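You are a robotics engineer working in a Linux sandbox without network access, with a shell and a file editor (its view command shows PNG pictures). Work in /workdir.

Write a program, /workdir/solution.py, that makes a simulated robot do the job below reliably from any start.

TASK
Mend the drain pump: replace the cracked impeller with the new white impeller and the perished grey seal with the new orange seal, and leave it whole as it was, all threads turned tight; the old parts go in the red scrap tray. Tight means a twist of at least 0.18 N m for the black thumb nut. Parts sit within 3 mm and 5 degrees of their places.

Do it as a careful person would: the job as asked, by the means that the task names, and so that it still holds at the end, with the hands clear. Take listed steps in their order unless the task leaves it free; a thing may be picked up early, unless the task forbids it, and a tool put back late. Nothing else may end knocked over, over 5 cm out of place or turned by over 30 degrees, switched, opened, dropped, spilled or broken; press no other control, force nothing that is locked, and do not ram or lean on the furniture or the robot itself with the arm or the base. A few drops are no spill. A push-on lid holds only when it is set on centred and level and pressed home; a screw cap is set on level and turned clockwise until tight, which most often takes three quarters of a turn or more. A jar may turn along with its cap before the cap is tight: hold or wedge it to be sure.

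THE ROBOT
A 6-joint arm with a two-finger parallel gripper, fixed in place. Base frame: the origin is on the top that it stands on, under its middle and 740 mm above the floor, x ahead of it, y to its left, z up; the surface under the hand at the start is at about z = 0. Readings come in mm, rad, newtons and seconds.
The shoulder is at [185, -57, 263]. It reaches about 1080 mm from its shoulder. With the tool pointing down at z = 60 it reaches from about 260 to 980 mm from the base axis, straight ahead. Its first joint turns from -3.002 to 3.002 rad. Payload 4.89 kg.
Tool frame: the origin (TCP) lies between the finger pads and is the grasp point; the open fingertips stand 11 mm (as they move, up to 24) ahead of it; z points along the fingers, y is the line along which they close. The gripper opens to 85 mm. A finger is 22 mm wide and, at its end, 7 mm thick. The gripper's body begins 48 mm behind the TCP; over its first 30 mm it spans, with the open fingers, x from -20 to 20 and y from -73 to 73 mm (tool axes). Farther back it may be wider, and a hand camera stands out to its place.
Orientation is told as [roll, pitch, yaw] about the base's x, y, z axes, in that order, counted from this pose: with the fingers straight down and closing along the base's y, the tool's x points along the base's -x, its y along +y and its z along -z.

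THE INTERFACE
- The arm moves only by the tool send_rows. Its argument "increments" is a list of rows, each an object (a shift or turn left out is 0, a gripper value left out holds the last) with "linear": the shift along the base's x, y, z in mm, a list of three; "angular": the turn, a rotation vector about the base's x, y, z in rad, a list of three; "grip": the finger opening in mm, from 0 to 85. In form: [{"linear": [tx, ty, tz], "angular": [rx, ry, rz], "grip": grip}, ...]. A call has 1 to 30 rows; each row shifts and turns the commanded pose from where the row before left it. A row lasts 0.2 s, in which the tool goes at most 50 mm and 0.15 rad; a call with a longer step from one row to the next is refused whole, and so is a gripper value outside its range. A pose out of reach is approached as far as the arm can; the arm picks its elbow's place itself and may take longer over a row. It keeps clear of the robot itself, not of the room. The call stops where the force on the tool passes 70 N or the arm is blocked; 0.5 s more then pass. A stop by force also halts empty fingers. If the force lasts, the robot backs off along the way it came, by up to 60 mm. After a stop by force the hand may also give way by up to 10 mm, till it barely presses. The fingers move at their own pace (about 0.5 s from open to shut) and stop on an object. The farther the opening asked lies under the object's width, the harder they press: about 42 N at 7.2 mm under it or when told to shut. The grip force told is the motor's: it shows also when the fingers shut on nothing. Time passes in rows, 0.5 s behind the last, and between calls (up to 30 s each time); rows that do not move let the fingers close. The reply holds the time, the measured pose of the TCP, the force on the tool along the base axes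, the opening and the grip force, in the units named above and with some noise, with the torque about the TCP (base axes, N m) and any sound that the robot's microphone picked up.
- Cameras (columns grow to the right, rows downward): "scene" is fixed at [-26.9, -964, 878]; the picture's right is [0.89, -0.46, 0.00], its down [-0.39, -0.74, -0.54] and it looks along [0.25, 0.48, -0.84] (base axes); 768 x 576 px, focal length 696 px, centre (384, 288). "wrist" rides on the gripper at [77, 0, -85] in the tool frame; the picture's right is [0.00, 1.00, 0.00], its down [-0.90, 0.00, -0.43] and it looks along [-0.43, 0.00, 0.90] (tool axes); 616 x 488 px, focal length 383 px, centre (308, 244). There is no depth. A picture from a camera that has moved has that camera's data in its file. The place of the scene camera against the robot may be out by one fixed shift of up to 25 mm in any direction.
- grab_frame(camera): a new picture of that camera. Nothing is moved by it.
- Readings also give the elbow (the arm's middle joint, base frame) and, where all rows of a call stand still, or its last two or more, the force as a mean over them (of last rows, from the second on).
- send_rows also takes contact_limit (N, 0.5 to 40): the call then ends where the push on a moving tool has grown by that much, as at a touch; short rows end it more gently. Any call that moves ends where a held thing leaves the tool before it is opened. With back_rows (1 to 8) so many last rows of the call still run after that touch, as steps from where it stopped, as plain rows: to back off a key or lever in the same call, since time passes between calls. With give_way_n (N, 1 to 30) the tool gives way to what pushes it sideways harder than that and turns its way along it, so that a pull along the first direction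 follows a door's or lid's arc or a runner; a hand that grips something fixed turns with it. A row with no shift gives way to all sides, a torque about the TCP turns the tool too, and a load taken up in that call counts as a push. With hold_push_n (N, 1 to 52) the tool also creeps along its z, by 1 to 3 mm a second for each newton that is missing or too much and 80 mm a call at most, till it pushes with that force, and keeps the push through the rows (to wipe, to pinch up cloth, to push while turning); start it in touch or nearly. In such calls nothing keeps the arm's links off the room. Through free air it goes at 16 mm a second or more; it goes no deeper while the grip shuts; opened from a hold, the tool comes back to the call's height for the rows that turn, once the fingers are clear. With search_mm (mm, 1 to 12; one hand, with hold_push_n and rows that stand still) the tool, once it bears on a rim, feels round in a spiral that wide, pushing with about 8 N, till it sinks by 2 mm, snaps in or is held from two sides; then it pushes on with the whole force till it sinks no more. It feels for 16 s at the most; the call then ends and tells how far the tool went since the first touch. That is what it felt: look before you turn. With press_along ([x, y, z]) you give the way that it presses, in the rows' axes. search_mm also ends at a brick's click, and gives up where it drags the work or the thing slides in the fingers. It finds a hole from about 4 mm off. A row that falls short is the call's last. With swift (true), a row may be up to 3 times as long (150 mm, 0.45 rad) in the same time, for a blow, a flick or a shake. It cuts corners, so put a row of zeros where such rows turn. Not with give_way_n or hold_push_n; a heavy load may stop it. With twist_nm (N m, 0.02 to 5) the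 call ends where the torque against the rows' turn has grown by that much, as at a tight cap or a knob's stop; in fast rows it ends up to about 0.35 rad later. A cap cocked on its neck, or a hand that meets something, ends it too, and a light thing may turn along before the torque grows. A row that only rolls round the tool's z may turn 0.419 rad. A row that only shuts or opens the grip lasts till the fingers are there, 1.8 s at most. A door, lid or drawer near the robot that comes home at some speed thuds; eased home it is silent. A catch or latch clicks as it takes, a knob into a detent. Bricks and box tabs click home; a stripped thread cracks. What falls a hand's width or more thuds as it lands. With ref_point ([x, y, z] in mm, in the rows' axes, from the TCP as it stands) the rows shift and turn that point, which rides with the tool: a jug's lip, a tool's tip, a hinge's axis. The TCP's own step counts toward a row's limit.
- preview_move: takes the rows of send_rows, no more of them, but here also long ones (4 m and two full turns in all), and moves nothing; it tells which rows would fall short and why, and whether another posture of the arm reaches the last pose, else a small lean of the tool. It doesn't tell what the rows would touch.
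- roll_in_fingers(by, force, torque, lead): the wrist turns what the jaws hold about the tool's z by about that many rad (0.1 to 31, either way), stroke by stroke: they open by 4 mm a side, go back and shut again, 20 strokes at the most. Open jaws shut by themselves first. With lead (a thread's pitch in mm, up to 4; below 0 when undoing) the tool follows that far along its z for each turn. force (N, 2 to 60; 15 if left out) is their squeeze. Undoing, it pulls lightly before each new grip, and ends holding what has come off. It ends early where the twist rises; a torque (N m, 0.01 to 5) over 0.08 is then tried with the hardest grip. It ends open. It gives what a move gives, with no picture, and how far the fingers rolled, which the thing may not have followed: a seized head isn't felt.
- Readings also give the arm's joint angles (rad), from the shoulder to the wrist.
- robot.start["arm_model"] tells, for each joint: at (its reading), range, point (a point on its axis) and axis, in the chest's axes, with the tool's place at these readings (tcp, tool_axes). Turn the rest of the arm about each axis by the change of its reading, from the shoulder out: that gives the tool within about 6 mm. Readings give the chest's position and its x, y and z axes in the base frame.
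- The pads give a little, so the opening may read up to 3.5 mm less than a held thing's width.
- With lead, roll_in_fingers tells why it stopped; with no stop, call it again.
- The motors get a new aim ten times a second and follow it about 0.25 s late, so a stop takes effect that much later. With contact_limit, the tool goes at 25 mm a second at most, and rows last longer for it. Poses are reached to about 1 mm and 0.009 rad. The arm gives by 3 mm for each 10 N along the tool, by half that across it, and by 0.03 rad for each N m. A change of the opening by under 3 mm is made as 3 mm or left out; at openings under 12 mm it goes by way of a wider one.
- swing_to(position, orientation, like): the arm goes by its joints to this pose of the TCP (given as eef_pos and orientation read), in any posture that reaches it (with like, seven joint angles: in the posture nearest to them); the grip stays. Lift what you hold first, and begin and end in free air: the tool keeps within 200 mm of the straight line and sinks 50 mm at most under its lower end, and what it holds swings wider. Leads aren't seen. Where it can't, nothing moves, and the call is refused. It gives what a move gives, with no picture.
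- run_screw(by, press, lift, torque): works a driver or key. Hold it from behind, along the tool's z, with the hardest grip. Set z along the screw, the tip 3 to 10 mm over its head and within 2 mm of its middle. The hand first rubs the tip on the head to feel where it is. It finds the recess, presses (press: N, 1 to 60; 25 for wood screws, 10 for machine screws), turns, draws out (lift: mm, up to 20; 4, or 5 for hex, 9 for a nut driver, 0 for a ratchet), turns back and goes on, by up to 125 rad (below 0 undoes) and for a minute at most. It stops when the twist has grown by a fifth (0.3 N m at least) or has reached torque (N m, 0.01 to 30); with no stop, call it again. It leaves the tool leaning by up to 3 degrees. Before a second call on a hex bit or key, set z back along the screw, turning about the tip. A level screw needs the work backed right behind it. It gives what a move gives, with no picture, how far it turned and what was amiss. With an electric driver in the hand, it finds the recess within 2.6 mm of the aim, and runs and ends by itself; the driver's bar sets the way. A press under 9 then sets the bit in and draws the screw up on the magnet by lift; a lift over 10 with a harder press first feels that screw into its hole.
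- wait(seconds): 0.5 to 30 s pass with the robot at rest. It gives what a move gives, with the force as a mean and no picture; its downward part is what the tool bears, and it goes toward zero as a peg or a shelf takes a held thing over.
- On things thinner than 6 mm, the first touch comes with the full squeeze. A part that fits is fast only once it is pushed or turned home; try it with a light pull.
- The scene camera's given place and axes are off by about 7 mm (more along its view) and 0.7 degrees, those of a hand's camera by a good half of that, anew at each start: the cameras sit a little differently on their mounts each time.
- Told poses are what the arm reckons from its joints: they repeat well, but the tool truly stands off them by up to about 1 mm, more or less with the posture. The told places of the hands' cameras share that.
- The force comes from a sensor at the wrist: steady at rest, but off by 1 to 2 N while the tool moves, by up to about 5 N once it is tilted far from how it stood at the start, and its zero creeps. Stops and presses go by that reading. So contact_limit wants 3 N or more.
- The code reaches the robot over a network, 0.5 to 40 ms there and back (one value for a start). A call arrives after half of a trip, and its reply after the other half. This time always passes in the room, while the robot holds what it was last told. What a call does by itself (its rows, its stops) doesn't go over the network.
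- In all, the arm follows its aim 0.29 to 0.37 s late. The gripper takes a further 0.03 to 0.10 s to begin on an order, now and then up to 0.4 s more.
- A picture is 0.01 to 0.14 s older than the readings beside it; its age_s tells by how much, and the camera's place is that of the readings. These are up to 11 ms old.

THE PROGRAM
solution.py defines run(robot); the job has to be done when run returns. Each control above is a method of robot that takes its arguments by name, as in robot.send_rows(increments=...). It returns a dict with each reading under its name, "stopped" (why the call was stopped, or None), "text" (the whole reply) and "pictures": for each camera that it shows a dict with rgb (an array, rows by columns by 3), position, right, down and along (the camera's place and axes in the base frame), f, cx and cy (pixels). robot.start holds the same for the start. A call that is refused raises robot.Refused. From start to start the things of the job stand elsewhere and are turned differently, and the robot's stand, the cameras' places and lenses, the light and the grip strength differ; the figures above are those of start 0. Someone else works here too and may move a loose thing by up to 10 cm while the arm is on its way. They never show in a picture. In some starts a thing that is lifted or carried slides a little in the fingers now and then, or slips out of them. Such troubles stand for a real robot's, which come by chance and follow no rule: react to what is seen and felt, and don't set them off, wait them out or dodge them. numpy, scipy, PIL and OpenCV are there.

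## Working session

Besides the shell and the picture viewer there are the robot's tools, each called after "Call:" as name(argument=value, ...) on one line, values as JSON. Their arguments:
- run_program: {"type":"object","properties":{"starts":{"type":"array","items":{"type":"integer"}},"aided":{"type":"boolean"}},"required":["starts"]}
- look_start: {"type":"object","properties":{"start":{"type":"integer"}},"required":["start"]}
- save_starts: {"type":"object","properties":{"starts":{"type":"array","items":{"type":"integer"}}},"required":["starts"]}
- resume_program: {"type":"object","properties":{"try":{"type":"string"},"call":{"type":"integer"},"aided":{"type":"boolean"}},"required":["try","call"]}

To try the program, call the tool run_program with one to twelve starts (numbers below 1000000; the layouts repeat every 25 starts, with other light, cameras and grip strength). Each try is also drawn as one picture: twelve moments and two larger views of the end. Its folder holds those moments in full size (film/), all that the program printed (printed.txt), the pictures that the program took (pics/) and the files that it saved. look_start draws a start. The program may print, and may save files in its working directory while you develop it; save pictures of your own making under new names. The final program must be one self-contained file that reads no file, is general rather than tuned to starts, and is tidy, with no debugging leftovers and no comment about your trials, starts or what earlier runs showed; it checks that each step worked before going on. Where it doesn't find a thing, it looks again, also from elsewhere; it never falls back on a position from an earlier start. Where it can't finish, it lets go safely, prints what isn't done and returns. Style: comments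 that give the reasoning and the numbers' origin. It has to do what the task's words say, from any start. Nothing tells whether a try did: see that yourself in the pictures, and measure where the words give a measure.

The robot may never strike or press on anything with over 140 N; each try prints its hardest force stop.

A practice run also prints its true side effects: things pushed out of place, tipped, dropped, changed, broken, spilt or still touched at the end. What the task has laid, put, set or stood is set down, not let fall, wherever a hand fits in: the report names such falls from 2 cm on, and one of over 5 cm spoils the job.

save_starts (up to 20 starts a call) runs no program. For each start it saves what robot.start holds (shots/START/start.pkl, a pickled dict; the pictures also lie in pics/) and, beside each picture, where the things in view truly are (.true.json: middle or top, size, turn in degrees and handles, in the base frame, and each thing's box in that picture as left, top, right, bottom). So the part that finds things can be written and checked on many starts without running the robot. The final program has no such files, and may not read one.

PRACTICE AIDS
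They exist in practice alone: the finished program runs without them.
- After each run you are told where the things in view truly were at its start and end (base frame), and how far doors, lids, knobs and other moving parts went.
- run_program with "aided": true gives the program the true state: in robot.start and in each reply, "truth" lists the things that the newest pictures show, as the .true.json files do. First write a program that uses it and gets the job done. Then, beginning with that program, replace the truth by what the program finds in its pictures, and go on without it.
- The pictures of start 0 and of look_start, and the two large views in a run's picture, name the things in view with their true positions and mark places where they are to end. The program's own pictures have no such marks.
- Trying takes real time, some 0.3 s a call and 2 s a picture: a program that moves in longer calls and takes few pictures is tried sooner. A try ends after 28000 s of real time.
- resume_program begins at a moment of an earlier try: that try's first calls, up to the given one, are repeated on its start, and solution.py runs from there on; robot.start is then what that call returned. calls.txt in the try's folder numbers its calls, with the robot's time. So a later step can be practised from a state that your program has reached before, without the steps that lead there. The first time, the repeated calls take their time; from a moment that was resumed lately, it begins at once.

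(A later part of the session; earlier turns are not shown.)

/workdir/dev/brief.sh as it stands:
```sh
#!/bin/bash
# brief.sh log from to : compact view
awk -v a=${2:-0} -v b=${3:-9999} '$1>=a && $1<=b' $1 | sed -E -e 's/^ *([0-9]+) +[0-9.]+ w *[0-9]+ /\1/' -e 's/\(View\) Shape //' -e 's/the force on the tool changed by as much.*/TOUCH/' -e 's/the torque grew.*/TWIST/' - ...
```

View /tmp/m.png

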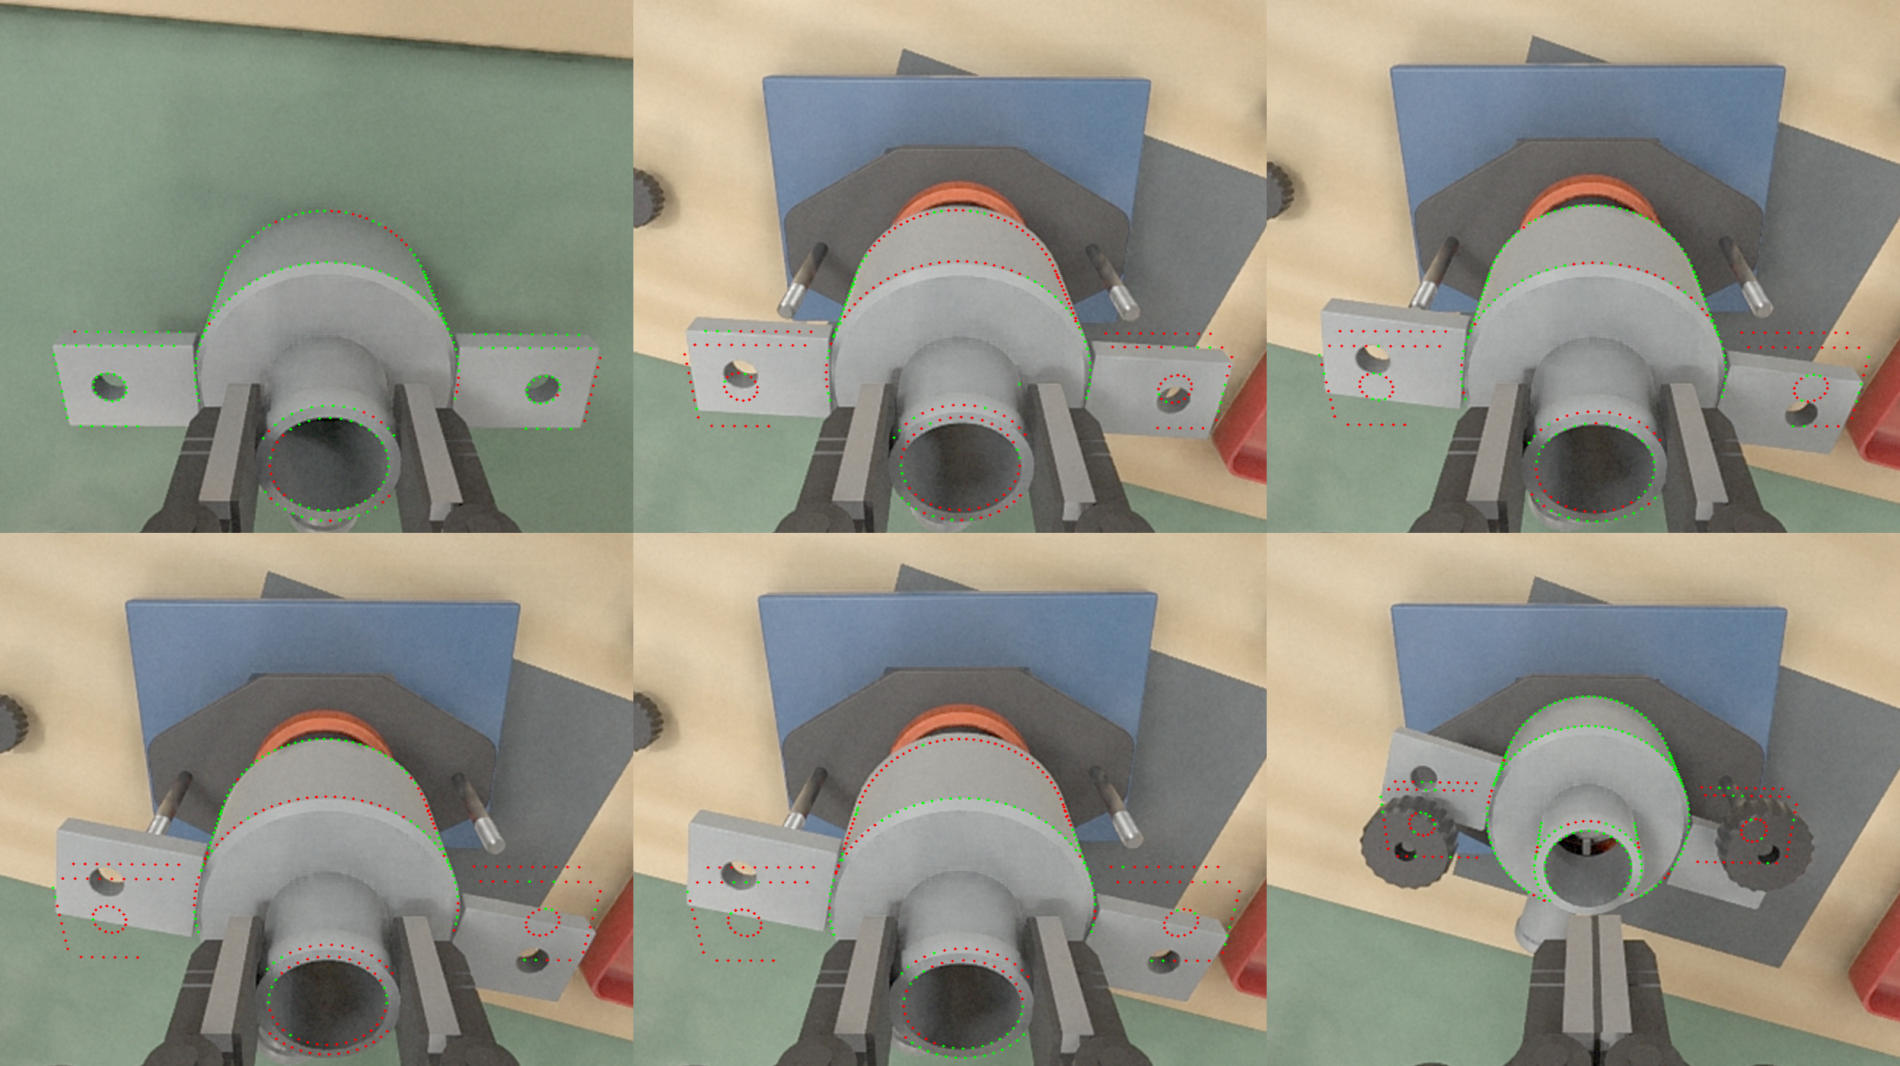

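```bash
cd /workdir; for s in 39 43; do f=runs/025_start$s/log.txt; a=$(grep "> put_on new impeller" $f | head -1 | awk '{print $1}'); b=$(grep "> put_on chamber" $f | head -1| awk '{print $1}'); W=200 dev/brief.sh $f $a $b; done
```

```text
271  . 2r [535.9,-176.2,149.8] [0.001,0.0,-1.012] F[-0.6,0.3,-0.3] Tz-0.03 g41.1/0 j0.39   
271> put_on new impeller
271 > fetch new impeller
271  > pick_up new impeller
272    . preview row 4,5 (row 4: the arm would meet the robot's body; short by 29.0 mm and 0.0 rad; another posture of the arm reaches the last pose)
273    . preview row 4,5 (row 4: the arm would meet the robot's body; short by 29.0 mm and 0.0 rad; another posture of the arm reaches the last pose)
274    . preview row 6,7 (row 6: the arm would meet the robot's body; short by 29.0 mm and 0.0 rad; another posture of the arm reaches the last pose)
275    . preview row 5,6 (row 5: the arm would meet the robot's body; short by 29.0 mm and 0.0 rad; another posture of the arm reaches the last pose)
276    . preview row 4,5 (row 4: the arm would meet the robot's body; short by 15.0 mm and 0.0 rad; another posture of the arm reaches the last pose)
277    . preview row 5 (row 5: the arm would meet the robot's body; short by 47.0 mm and 0.0 rad; no clear posture reaches the last pose from here; it does with the to
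278    . preview row 3,4,5 (row 3: the arm would meet the robot's body; short by 8.0 mm and 0.017 rad; no clear posture reaches the last pose from here; it does with
279    . preview row 4,5 (row 4: the arm would meet the robot's body; short by 12.0 mm and 0.0 rad; another posture of the arm reaches the last pose)
280    . preview row 5,6 (row 5: the arm would meet the robot's body; short by 12.0 mm and 0.0 rad; another posture of the arm reaches the last pose)
281    . preview row 6,7 (row 6: the arm would meet the robot's body; short by 56.0 mm and 0.0 rad; no clear posture reaches the last pose from here; it does with the
282    . preview row 7 (row 7: the arm would meet the robot's body; short by 45.0 mm and 0.0 rad; no clear posture reaches the last pose from here; it does with the to
283    . preview row 5,6 (row 5: the arm would meet the robot's body; short by 15.0 mm and 0.0 rad; another posture of the arm reaches the last pose)
284    . preview row 4,5 (row 4: the arm would meet the robot's body; short by 96.0 mm and 0.0 rad; another posture of the arm reaches the last pose)
285    . preview ok
285   < best (<286.2 -47.5 47.1 y-0.414 l0.300>v,Grasp)
285   > line_up new impeller 26
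286    . 4r [536.3,-175.9,244.8] [0.001,0.0,-1.012] F[-0.1,-0.3,-0.5] Tz-0.04 g41.1/0 j0.39   
287    . 8r [295.6,-51.5,244.0] [0.003,0.3,-0.414] F[1.3,-0.9,-0.1] Tz-0.03 g26.0/0 j-0.28   
288    . 17r [296.0,-51.7,81.3] [-0.003,0.297,-0.416] F[0.3,-0.3,0.8] Tz-0.01 g26.0/0 j-0.28   
289     = fit <280.9 -45.1 9.0 y1.157 l0.000> -> (<280.9 -45.2 9.0 y1.166 l0.000>,0.94)
289   > close_on new impeller Grasp <286.2 -47.5 47.1 y-0.405 l0.300>v <280.9 -45.2 9.0 y1.166 l0.000>
290     . 7r [287.4,-48.0,54.8] [-0.004,0.297,-0.407] F[1.0,-0.5,0.2] Tz-0.01 g26.0/0 j-0.29   
291     . 2r [287.3,-48.0,49.7] [0.004,0.304,-0.405] F[0.2,-0.5,-0.1] Tz-0.03 g26.0/0 j-0.30   
292     . 2r [286.3,-47.3,47.6] [-0.002,0.298,-0.399] F[0.4,0.2,0.2] Tz0.01 g26.0/0 j-0.30   
293    . 2r [286.2,-47.2,47.6] [-0.002,0.298,-0.398] F[0.41,-0.15,0.76] Tz-0.01 g14.8/34 j-0.30   
294    . 2r [286.2,-47.2,47.6] [-0.002,0.298,-0.398] F[0.57,-0.4,0.34] Tz-0.01 g14.8/34 j-0.30   
294    > lift new impeller Grasp <280.9 -45.2 9.0 y1.166 l0.000>
295      = fit <-5.9 0.0 38.6 y-1.563 l0.298>v (1,0.50,0,0,0,0.02) -> (<-6.0 0.3 38.6 y-1.565 l0.298>v,0.94)
296      . 10r [285.7,-47.1,72.5] [-0.002,0.298,-0.398] F[0.4,0.3,-0.2] Tz-0.01 g14.8/34 j-0.30   
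296     < feel False
296  > park 
296   > free_places 
296   < free_places ([444.42,-47.78,9.0],[408.42,-67.78,9.0],[440.42,-7.78,9.0],[404.42,-27.78,9.0],[712.42,-303.78,9.0],[404.42,12.22,9.0])
297    . preview ok
297   < best (<449.2 -50.8 47.6 y-0.518 l0.298>v)
298   . 5r [286.3,-47.4,245.3] [-0.002,0.298,-0.398] F[0.5,-0.5,-0.4] Tz-0.05 g14.8/34 j-0.30   
299   . 5r [449.3,-51.3,244.0] [0.0,0.298,-0.523] F[0.5,-0.3,0.2] Tz-0.02 g14.8/34 j0.04   
300   . 18r [448.7,-51.2,73.7] [0.0,0.3,-0.513] F[1.2,-0.3,-0.1] Tz0.00 g14.8/34 j0.03   
301    = fit <-6.0 0.3 38.6 y-1.565 l0.298>v (1,0.50,0,0,0,0.02) -> (<-6.2 0.4 38.6 y-1.563 l0.298>v,0.94)
301   > set_down <444.4 -47.8 9.0 y1.047 l0.000> loose
302     . 4r [449.9,-50.8,57.7] [-0.007,0.295,-0.517] F[0.5,0.0,0.3] Tz0.00 g14.8/34 j0.04   
303     . 2r [448.5,-50.6,52.9] [-0.002,0.302,-0.515] F[1.2,-0.5,0.1] Tz0.00 g14.8/34 j0.03   
304     . 2r [448.6,-50.6,50.5] [-0.007,0.295,-0.525] F[1.1,0.0,0.4] Tz0.02 g14.8/34 j0.04   
305     . 21r [448.9,-50.9,47.5] [-0.007,0.295,-0.525] F[1.2,-0.7,0.7] Tz-0.02 g14.8/34 j0.04 in row 4: TOUCH
305    < feel True
305    > let_go loose <444.4 -47.8 9.0 y1.047 l0.000>
306      . 2r [448.8,-50.9,47.5] [-0.007,0.295,-0.525] F[1.05,-0.62,0.41] Tz-0.02 g14.8/34 j0.04   
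307     . 1r [448.8,-50.9,47.4] [-0.007,0.295,-0.525] F[1.04,-0.59,0.24] Tz-0.02 g23.6/0 j0.04   
308     . 4r [457.7,-55.5,81.2] [-0.007,0.295,-0.525] F[0.1,-0.4,-0.5] Tz-0.06 g23.6/0 j0.04   
309     = fit <444.4 -47.8 9.0 y1.047 l0.000> -> (<444.2 -47.7 9.0 y1.039 l0.000>,0.92)
309  > pick_up new impeller
310    . preview ok
310   < best (<444.2 -47.7 48.0 y1.039 l0.000>v,Grasp)
310   > line_up new impeller 26
311    . 5r [457.7,-55.6,244.9] [0.0,0.297,-0.524] F[0.5,0.0,-0.4] Tz-0.01 g23.6/0 j0.04   
312    . 15r [443.7,-47.3,244.4] [-0.002,-0.002,1.044] F[-0.1,0.4,-0.7] Tz-0.01 g26.9/0 j-1.52   
313    . 2r [443.9,-47.1,200.3] [0.0,-0.002,1.044] F[-0.2,0.2,0.5] Tz-0.02 g26.9/0 j-1.52   
314    . 12r [443.9,-47.5,82.7] [0.0,0.0,1.035] F[-0.3,0.2,0.5] Tz0.00 g26.9/0 j-1.51   
315     = fit <444.2 -47.7 9.0 y1.039 l0.000> -> (<444.1 -47.5 9.0 y1.043 l0.000>,0.84)
315   > close_on new impeller Grasp <444.1 -47.5 48.0 y1.043 l0.000>v <444.1 -47.5 9.0 y1.043 l0.000>
316     . 7r [444.3,-47.7,55.8] [0.002,0.0,1.043] F[-0.3,0.1,0.4] Tz0.00 g26.9/0 j-1.52   
317     . 2r [444.4,-47.8,51.6] [0.0,0.0,1.043] F[-0.6,0.1,0.3] Tz-0.01 g26.9/0 j-1.52   
318     . 3r [444.0,-46.9,47.5] [0.002,0.0,1.043] F[-0.1,0.1,0.5] Tz0.00 g26.9/0 j-1.52   
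319    . 2r [444.2,-47.0,47.7] [-0.005,0.004,1.044] F[-0.12,0.03,0.78] Tz0.00 g14.8/31 j-1.52   
320    . 2r [444.2,-47.0,47.8] [-0.005,0.004,1.044] F[-0.2,0.06,0.62] Tz0.00 g14.8/32 j-1.52   
320    > lift new impeller Grasp <444.1 -47.5 9.0 y1.043 l0.000>
321      = fit <0.3 0.1 38.8 y0.001 l0.006>v (1,0.50,0,0,0,0.02) -> (<0.8 0.4 38.8 y0.007 l0.006>v,0.84)
322      . 10r [444.0,-46.9,72.8] [-0.005,0.004,1.044] F[-0.6,0.5,-0.6] Tz-0.02 g14.8/32 j-1.52   
322     < feel False
322 > insert new impeller 104.00
322  > line_up pump
323   . 4r [443.3,-46.7,200.9] [-0.005,0.004,1.044] F[-0.1,0.0,-0.9] Tz-0.03 g14.8/31 j-1.52   
324   . 16r [536.9,-177.1,200.2] [-0.005,0.004,-1.003] F[-0.9,0.2,-0.2] Tz-0.03 g14.8/32 j0.38   
325   . 5r [536.6,-177.0,157.5] [-0.005,0.002,-1.002] F[0.2,-0.2,0.6] Tz-0.01 g14.8/30 j0.38   
326    = fit <0.8 0.4 38.8 y0.007 l0.006>v (1,0.50,0,0,0,0.02) -> (<0.9 0.1 38.8 y-0.015 l0.006>v,0.70)
326    = fit <536.3 -175.9 0.0 y-1.010 l0.000> -> (<536.4 -176.0 0.0 y-1.009 l0.000>,0.93)
327   . 2r [536.7,-177.1,152.0] [-0.005,0.003,-1.028] F[-0.3,0.5,0.3] Tz0.00 g14.8/30 j0.41   
328   . 2r [537.0,-176.7,148.2] [-0.005,0.002,-1.028] F[-0.5,0.2,0.4] Tz-0.01 g14.8/31 j0.41   
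329   . 3r [537.3,-176.6,144.7] [-0.004,0.009,-1.021] F[0.1,0.1,0.4] Tz-0.01 g14.8/31 j0.40   
330   . 18r [537.5,-176.7,128.3] [-0.005,0.009,-1.021] F[-0.2,-0.2,0.5] Tz0.00 g14.8/31 j0.40 in row 18: TOUCH
330  < feel True
330  > let_go pump
331    . 2r [537.5,-176.7,128.3] [-0.005,0.009,-1.021] F[-0.23,0.11,0.33] Tz0.00 g14.8/31 j0.40   
332   . 1r [537.5,-176.7,128.3] [-0.005,0.009,-1.021] F[-0.01,0.06,0.17] Tz-0.01 g24.5/0 j0.40   
333   . 4r [537.1,-176.6,163.1] [-0.005,0.009,-1.021] F[0.5,0.2,-0.3] Tz-0.03 g24.5/0 j0.40   
333 > press_home new impeller 0
333  > line_up pump 0
334   . 1r [537.1,-176.6,163.1] [-0.005,0.009,-1.021] F[0.4,0.2,-0.35] Tz-0.03 g0.0/35 j0.40   
335   . 1r [536.8,-175.8,171.7] [0.003,-0.002,-1.012] F[0.0,0.2,-0.5] Tz-0.05 g0.0/35 j0.39   
336    = fit <536.4 -176.0 0.0 y-1.009 l0.000> -> (<536.7 -175.8 0.0 y-1.009 l0.000>,0.84)
336  > on_seat new impeller View
336   = fit <536.7 -175.8 88.0 y-1.009 l0.000> (0.30,0.30,2,0,0,0.16) -> (<536.7 -175.8 89.2 y-1.076 l0.000>,0.81)
336   = fit <536.7 -175.8 88.0 y-0.715 l0.000> (0.30,0.30,2,0,0,0.16) -> (<536.7 -175.8 89.2 y-0.670 l0.000>,0.72)
336   = fit <536.7 -175.8 88.0 y-0.421 l0.000> (0.30,0.30,2,0,0,0.16) -> (<536.7 -175.8 89.2 y-0.462 l0.000>,0.71)
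336   = fit <536.7 -175.8 88.0 y-0.127 l0.000> (0.30,0.30,2,0,0,0.16) -> (<536.7 -175.9 89.1 y-0.172 l0.000>,0.72)
336   = fit <536.7 -175.8 88.0 y0.167 l0.000> (0.30,0.30,2,0,0,0.16) -> (<536.6 -175.8 89.2 y0.175 l0.000>,0.79)
336   = fit <536.7 -175.8 88.0 y0.461 l0.000> (0.30,0.30,2,0,0,0.16) -> (<536.7 -175.8 89.1 y0.455 l0.000>,0.81)
336   = fit <536.7 -175.8 91.0 y-1.009 l0.000> (0.30,0.30,2,0,0,0.16) -> (<536.7 -175.8 89.2 y-1.076 l0.000>,0.80)
336   = fit <536.7 -175.8 91.0 y-0.715 l0.000> (0.30,0.30,2,0,0,0.16) -> (<536.7 -175.8 89.2 y-0.734 l0.000>,0.73)
336   = fit <536.7 -175.8 91.0 y-0.421 l0.000> (0.30,0.30,2,0,0,0.16) -> (<536.7 -175.9 89.0 y-0.391 l0.000>,0.70)
336   = fit <536.7 -175.8 91.0 y-0.127 l0.000> (0.30,0.30,2,0,0,0.16) -> (<536.7 -175.9 89.1 y-0.173 l0.000>,0.72)
336   = fit <536.7 -175.8 91.0 y0.167 l0.000> (0.30,0.30,2,0,0,0.16) -> (<536.6 -175.8 89.3 y0.176 l0.000>,0.79)
336   = fit <536.7 -175.8 91.0 y0.461 l0.000> (0.30,0.30,2,0,0,0.16) -> (<536.7 -175.8 89.1 y0.455 l0.000>,0.81)
336  < on_seat <536.7 -175.8 89.1 y0.455 l0.000>
337   . 5r [536.8,-175.9,154.9] [0.002,-0.002,-1.012] F[-0.3,0.4,0.6] Tz-0.01 g0.0/35 j0.39   
338   . 2r [536.7,-175.3,149.6] [-0.007,0.0,-1.004] F[-0.5,-0.3,0.2] Tz-0.01 g0.0/35 j0.39   
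339   . 2r [536.9,-175.4,146.7] [0.004,-0.002,-1.013] F[-0.2,0.3,0.8] Tz-0.02 g0.0/34 j0.39   
340   . 9r [537.2,-175.5,137.7] [0.004,-0.002,-1.013] F[-0.2,-0.1,1.6] Tz-0.01 g0.0/35 j0.39 in row 9: TOUCH
340  < feel True
340  > press 47
341   . 3r [537.2,-175.8,137.5] [0.004,-0.002,-1.013] F[-0.94,0.74,7.6] Tz-0.01 g0.0/32 j0.39   
342   . 3r [537.0,-175.9,137.4] [0.007,-0.002,-1.012] F[-0.94,2.38,13.15] Tz-0.01 g0.0/33 j0.39   
343   . 3r [537.3,-175.6,137.3] [0.004,-0.003,-1.012] F[-2.66,0.7,17.93] Tz-0.01 g0.0/32 j0.39   
344   . 3r [536.8,-175.5,136.2] [0.005,-0.003,-1.012] F[-2.61,2.28,23.01] Tz-0.01 g0.0/33 j0.39   {'heard': 'snap'}
345  . 2r [535.9,-175.4,168.3] [-0.002,0.007,-1.012] F[-0.6,0.4,-0.8] Tz-0.05 g0.0/35 j0.39   
345> put_on chamber
345 > fetch chamber
345  > pick_up chamber
271  . 2r [325.3,-404.0,149.5] [0.0,0.004,-1.855] F[-0.1,0.4,-0.3] Tz-0.01 g41.3/0 j0.58   
271> put_on new impeller
271 > fetch new impeller
271  > pick_up new impeller
272    . preview ok
272   < best (<295.4 -189.6 48.0 y-1.235 l0.000>v,Grasp)
272   > line_up new impeller 26
273    . 3r [325.4,-403.5,200.8] [0.0,0.004,-1.855] F[-0.3,0.0,0.3] Tz-0.02 g41.3/0 j0.58   
274    . 7r [294.9,-189.4,200.6] [0.003,-0.003,-1.236] F[0.0,0.2,0.1] Tz-0.03 g25.9/0 j0.09   
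275    . 12r [295.0,-189.8,83.2] [0.003,-0.002,-1.236] F[-0.4,-0.2,-0.2] Tz-0.01 g25.9/0 j0.09   
276     = fit <295.4 -189.6 9.0 y0.336 l0.000> -> (<296.5 -190.9 9.0 y0.358 l0.000>,0.89)
276   > close_on new impeller Grasp <296.5 -190.9 48.0 y-1.212 l0.000>v <296.5 -190.9 9.0 y0.358 l0.000>
277     . 7r [296.5,-191.0,55.9] [-0.011,0.002,-1.21] F[-0.2,0.1,-0.2] Tz0.00 g25.9/0 j0.08   
278     . 2r [296.2,-190.8,50.9] [0.002,0.0,-1.21] F[0.3,-0.4,-0.5] Tz0.00 g25.9/0 j0.07   
279     . 2r [296.9,-191.3,47.9] [0.002,0.0,-1.21] F[-0.2,-0.6,0.1] Tz0.02 g25.9/0 j0.07   
280    . 2r [296.9,-191.3,48.0] [0.002,0.0,-1.21] F[-0.26,-0.24,0.67] Tz0.00 g14.7/29 j0.07   
281    . 2r [296.9,-191.3,48.0] [0.002,0.0,-1.21] F[-0.17,-0.19,0.27] Tz-0.01 g14.7/29 j0.07   
281    > lift new impeller Grasp <296.5 -190.9 9.0 y0.358 l0.000>
282      = fit <0.5 -0.0 39.0 y-1.568 l0.002>v (1,0.50,0,0,0,0.02) -> (<0.7 0.0 39.0 y-1.572 l0.002>v,0.84)
283      . 10r [296.8,-191.1,72.8] [0.002,0.0,-1.21] F[0.6,-0.1,-0.5] Tz-0.02 g14.7/29 j0.07   
283     < feel False
283 > insert new impeller 104.00
283  > line_up pump
284   . 4r [296.4,-190.9,200.0] [0.002,0.0,-1.21] F[0.2,-0.5,0.3] Tz-0.01 g14.7/29 j0.07   
285   . 7r [325.6,-404.8,200.9] [0.0,-0.002,-1.857] F[-0.5,0.0,0.2] Tz-0.01 g14.4/29 j0.59   
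286   . 5r [324.9,-404.5,156.6] [0.0,0.0,-1.855] F[-0.3,-0.2,0.2] Tz-0.02 g14.4/28 j0.58   
287    = fit <0.7 0.0 39.0 y-1.572 l0.002>v (1,0.50,0,0,0,0.02) -> (<0.5 0.0 39.0 y-1.584 l0.002>v,0.65)
287    = fit <325.3 -403.6 0.0 y-1.854 l0.000> -> (<325.3 -404.0 0.0 y-1.853 l0.000>,0.87)
288   . 1r [324.9,-404.2,153.6] [0.009,-0.004,-1.864] F[-0.2,-0.9,-0.2] Tz0.00 g14.4/29 j0.59   
289   . 2r [325.1,-404.3,148.0] [0.003,0.007,-1.864] F[-0.4,0.3,0.0] Tz-0.01 g14.4/28 j0.59   
290   . 3r [325.0,-404.4,144.6] [0.0,-0.002,-1.873] F[0.1,0.2,0.7] Tz-0.01 g14.4/28 j0.60   
291   . 17r [325.1,-404.6,128.5] [0.0,0.0,-1.873] F[0.1,-0.2,0.9] Tz0.00 g14.4/28 j0.60 in row 16: TOUCH
291  < feel True
291  > let_go pump
292    . 2r [325.1,-404.6,128.5] [0.0,0.0,-1.873] F[0.24,-0.1,0.69] Tz0.00 g14.4/29 j0.60   
293   . 1r [325.1,-404.6,128.4] [0.0,0.0,-1.873] F[0.15,0.0,0.35] Tz0.00 g24.3/0 j0.60   
294   . 4r [324.9,-404.5,163.9] [0.002,-0.002,-1.873] F[0.2,0.0,-0.2] Tz0.00 g24.3/0 j0.60   
294 > press_home new impeller 0
294  > line_up pump 0
295   . 1r [324.9,-404.5,163.8] [0.002,-0.002,-1.873] F[-0.04,-0.32,-0.2] Tz0.00 g0.0/30 j0.60   
296   . 1r [325.8,-403.4,171.6] [0.0,0.0,-1.854] F[-0.2,-0.4,-0.1] Tz-0.02 g0.0/30 j0.58   
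297    = fit <325.3 -404.0 0.0 y-1.853 l0.000> -> (<325.2 -403.8 0.0 y-1.855 l0.000>,0.80)
297  > on_seat new impeller View
297   = fit <325.2 -403.8 88.0 y-1.855 l0.000> (0.30,0.30,2,0,0,0.16) -> (<325.2 -403.4 90.4 y-1.940 l0.000>,0.83)
297   = fit <325.2 -403.8 88.0 y-1.561 l0.000> (0.30,0.30,2,0,0,0.16) -> (<325.2 -403.4 90.5 y-1.525 l0.000>,0.74)
297   = fit <325.2 -403.8 88.0 y-1.267 l0.000> (0.30,0.30,2,0,0,0.16) -> (<325.2 -403.4 90.4 y-1.256 l0.000>,0.75)
297   = fit <325.2 -403.8 88.0 y-0.973 l0.000> (0.30,0.30,2,0,0,0.16) -> (<325.2 -403.4 90.5 y-0.994 l0.000>,0.74)
297   = fit <325.2 -403.8 88.0 y-0.679 l0.000> (0.30,0.30,2,0,0,0.16) -> (<325.2 -403.3 90.6 y-0.680 l0.000>,0.77)
297   = fit <325.2 -403.8 88.0 y-0.384 l0.000> (0.30,0.30,2,0,0,0.16) -> (<325.2 -403.4 90.4 y-0.369 l0.000>,0.80)
297   = fit <325.2 -403.8 91.0 y-1.855 l0.000> (0.30,0.30,2,0,0,0.16) -> (<325.2 -403.4 90.4 y-1.941 l0.000>,0.83)
297   = fit <325.2 -403.8 91.0 y-1.561 l0.000> (0.30,0.30,2,0,0,0.16) -> (<325.2 -403.4 90.5 y-1.525 l0.000>,0.75)
297   = fit <325.2 -403.8 91.0 y-1.267 l0.000> (0.30,0.30,2,0,0,0.16) -> (<325.2 -403.4 90.4 y-1.299 l0.000>,0.73)
297   = fit <325.2 -403.8 91.0 y-0.973 l0.000> (0.30,0.30,2,0,0,0.16) -> (<325.2 -403.4 90.5 y-0.998 l0.000>,0.73)
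297   = fit <325.2 -403.8 91.0 y-0.679 l0.000> (0.30,0.30,2,0,0,0.16) -> (<325.2 -403.4 90.5 y-0.685 l0.000>,0.77)
297   = fit <325.2 -403.8 91.0 y-0.384 l0.000> (0.30,0.30,2,0,0,0.16) -> (<325.2 -403.4 90.4 y-0.369 l0.000>,0.81)
297  < on_seat <325.2 -403.4 90.4 y-1.940 l0.000>
298   . 5r [324.9,-404.9,154.9] [0.0,0.0,-1.854] F[0.0,-0.3,-0.2] Tz0.02 g0.0/31 j0.58   
299   . 2r [326.2,-403.0,149.9] [0.0,0.0,-1.854] F[-0.4,0.1,-0.1] Tz0.00 g0.0/30 j0.58   
300   . 3r [325.2,-404.2,146.8] [0.002,-0.002,-1.854] F[0.0,0.0,0.5] Tz-0.01 g0.0/29 j0.58   
301   . 9r [325.0,-404.2,137.6] [0.0,0.0,-1.854] F[-0.2,-0.3,0.6] Tz0.01 g0.0/27 j0.58 in row 9: TOUCH
301  < feel True
301  > press 47
302   . 3r [325.0,-404.4,137.5] [0.002,-0.002,-1.854] F[-0.52,0.67,4.86] Tz0.02 g0.0/27 j0.58   
303   . 3r [325.1,-404.6,137.4] [0.002,0.0,-1.854] F[-1.27,3.11,12.84] Tz0.01 g0.0/27 j0.58   
304   . 3r [325.1,-404.6,137.3] [0.0,0.0,-1.854] F[0.61,3.1,17.71] Tz0.01 g0.0/27 j0.58   
305   . 3r [325.2,-404.5,137.2] [-0.002,-0.003,-1.854] F[-0.97,3.1,24.78] Tz0.01 g0.0/26 j0.58   
306   . 3r [325.0,-403.9,136.0] [-0.004,-0.002,-1.854] F[-2.02,5.01,28.27] Tz-0.01 g0.0/26 j0.58   {'heard': 'snap'}
307  . 2r [324.7,-402.8,165.8] [-0.005,0.002,-1.853] F[-0.1,0.2,-0.2] Tz-0.02 g0.0/29 j0.58   
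307> put_on chamber
307 > fetch chamber
307  > pick_up chamber
```

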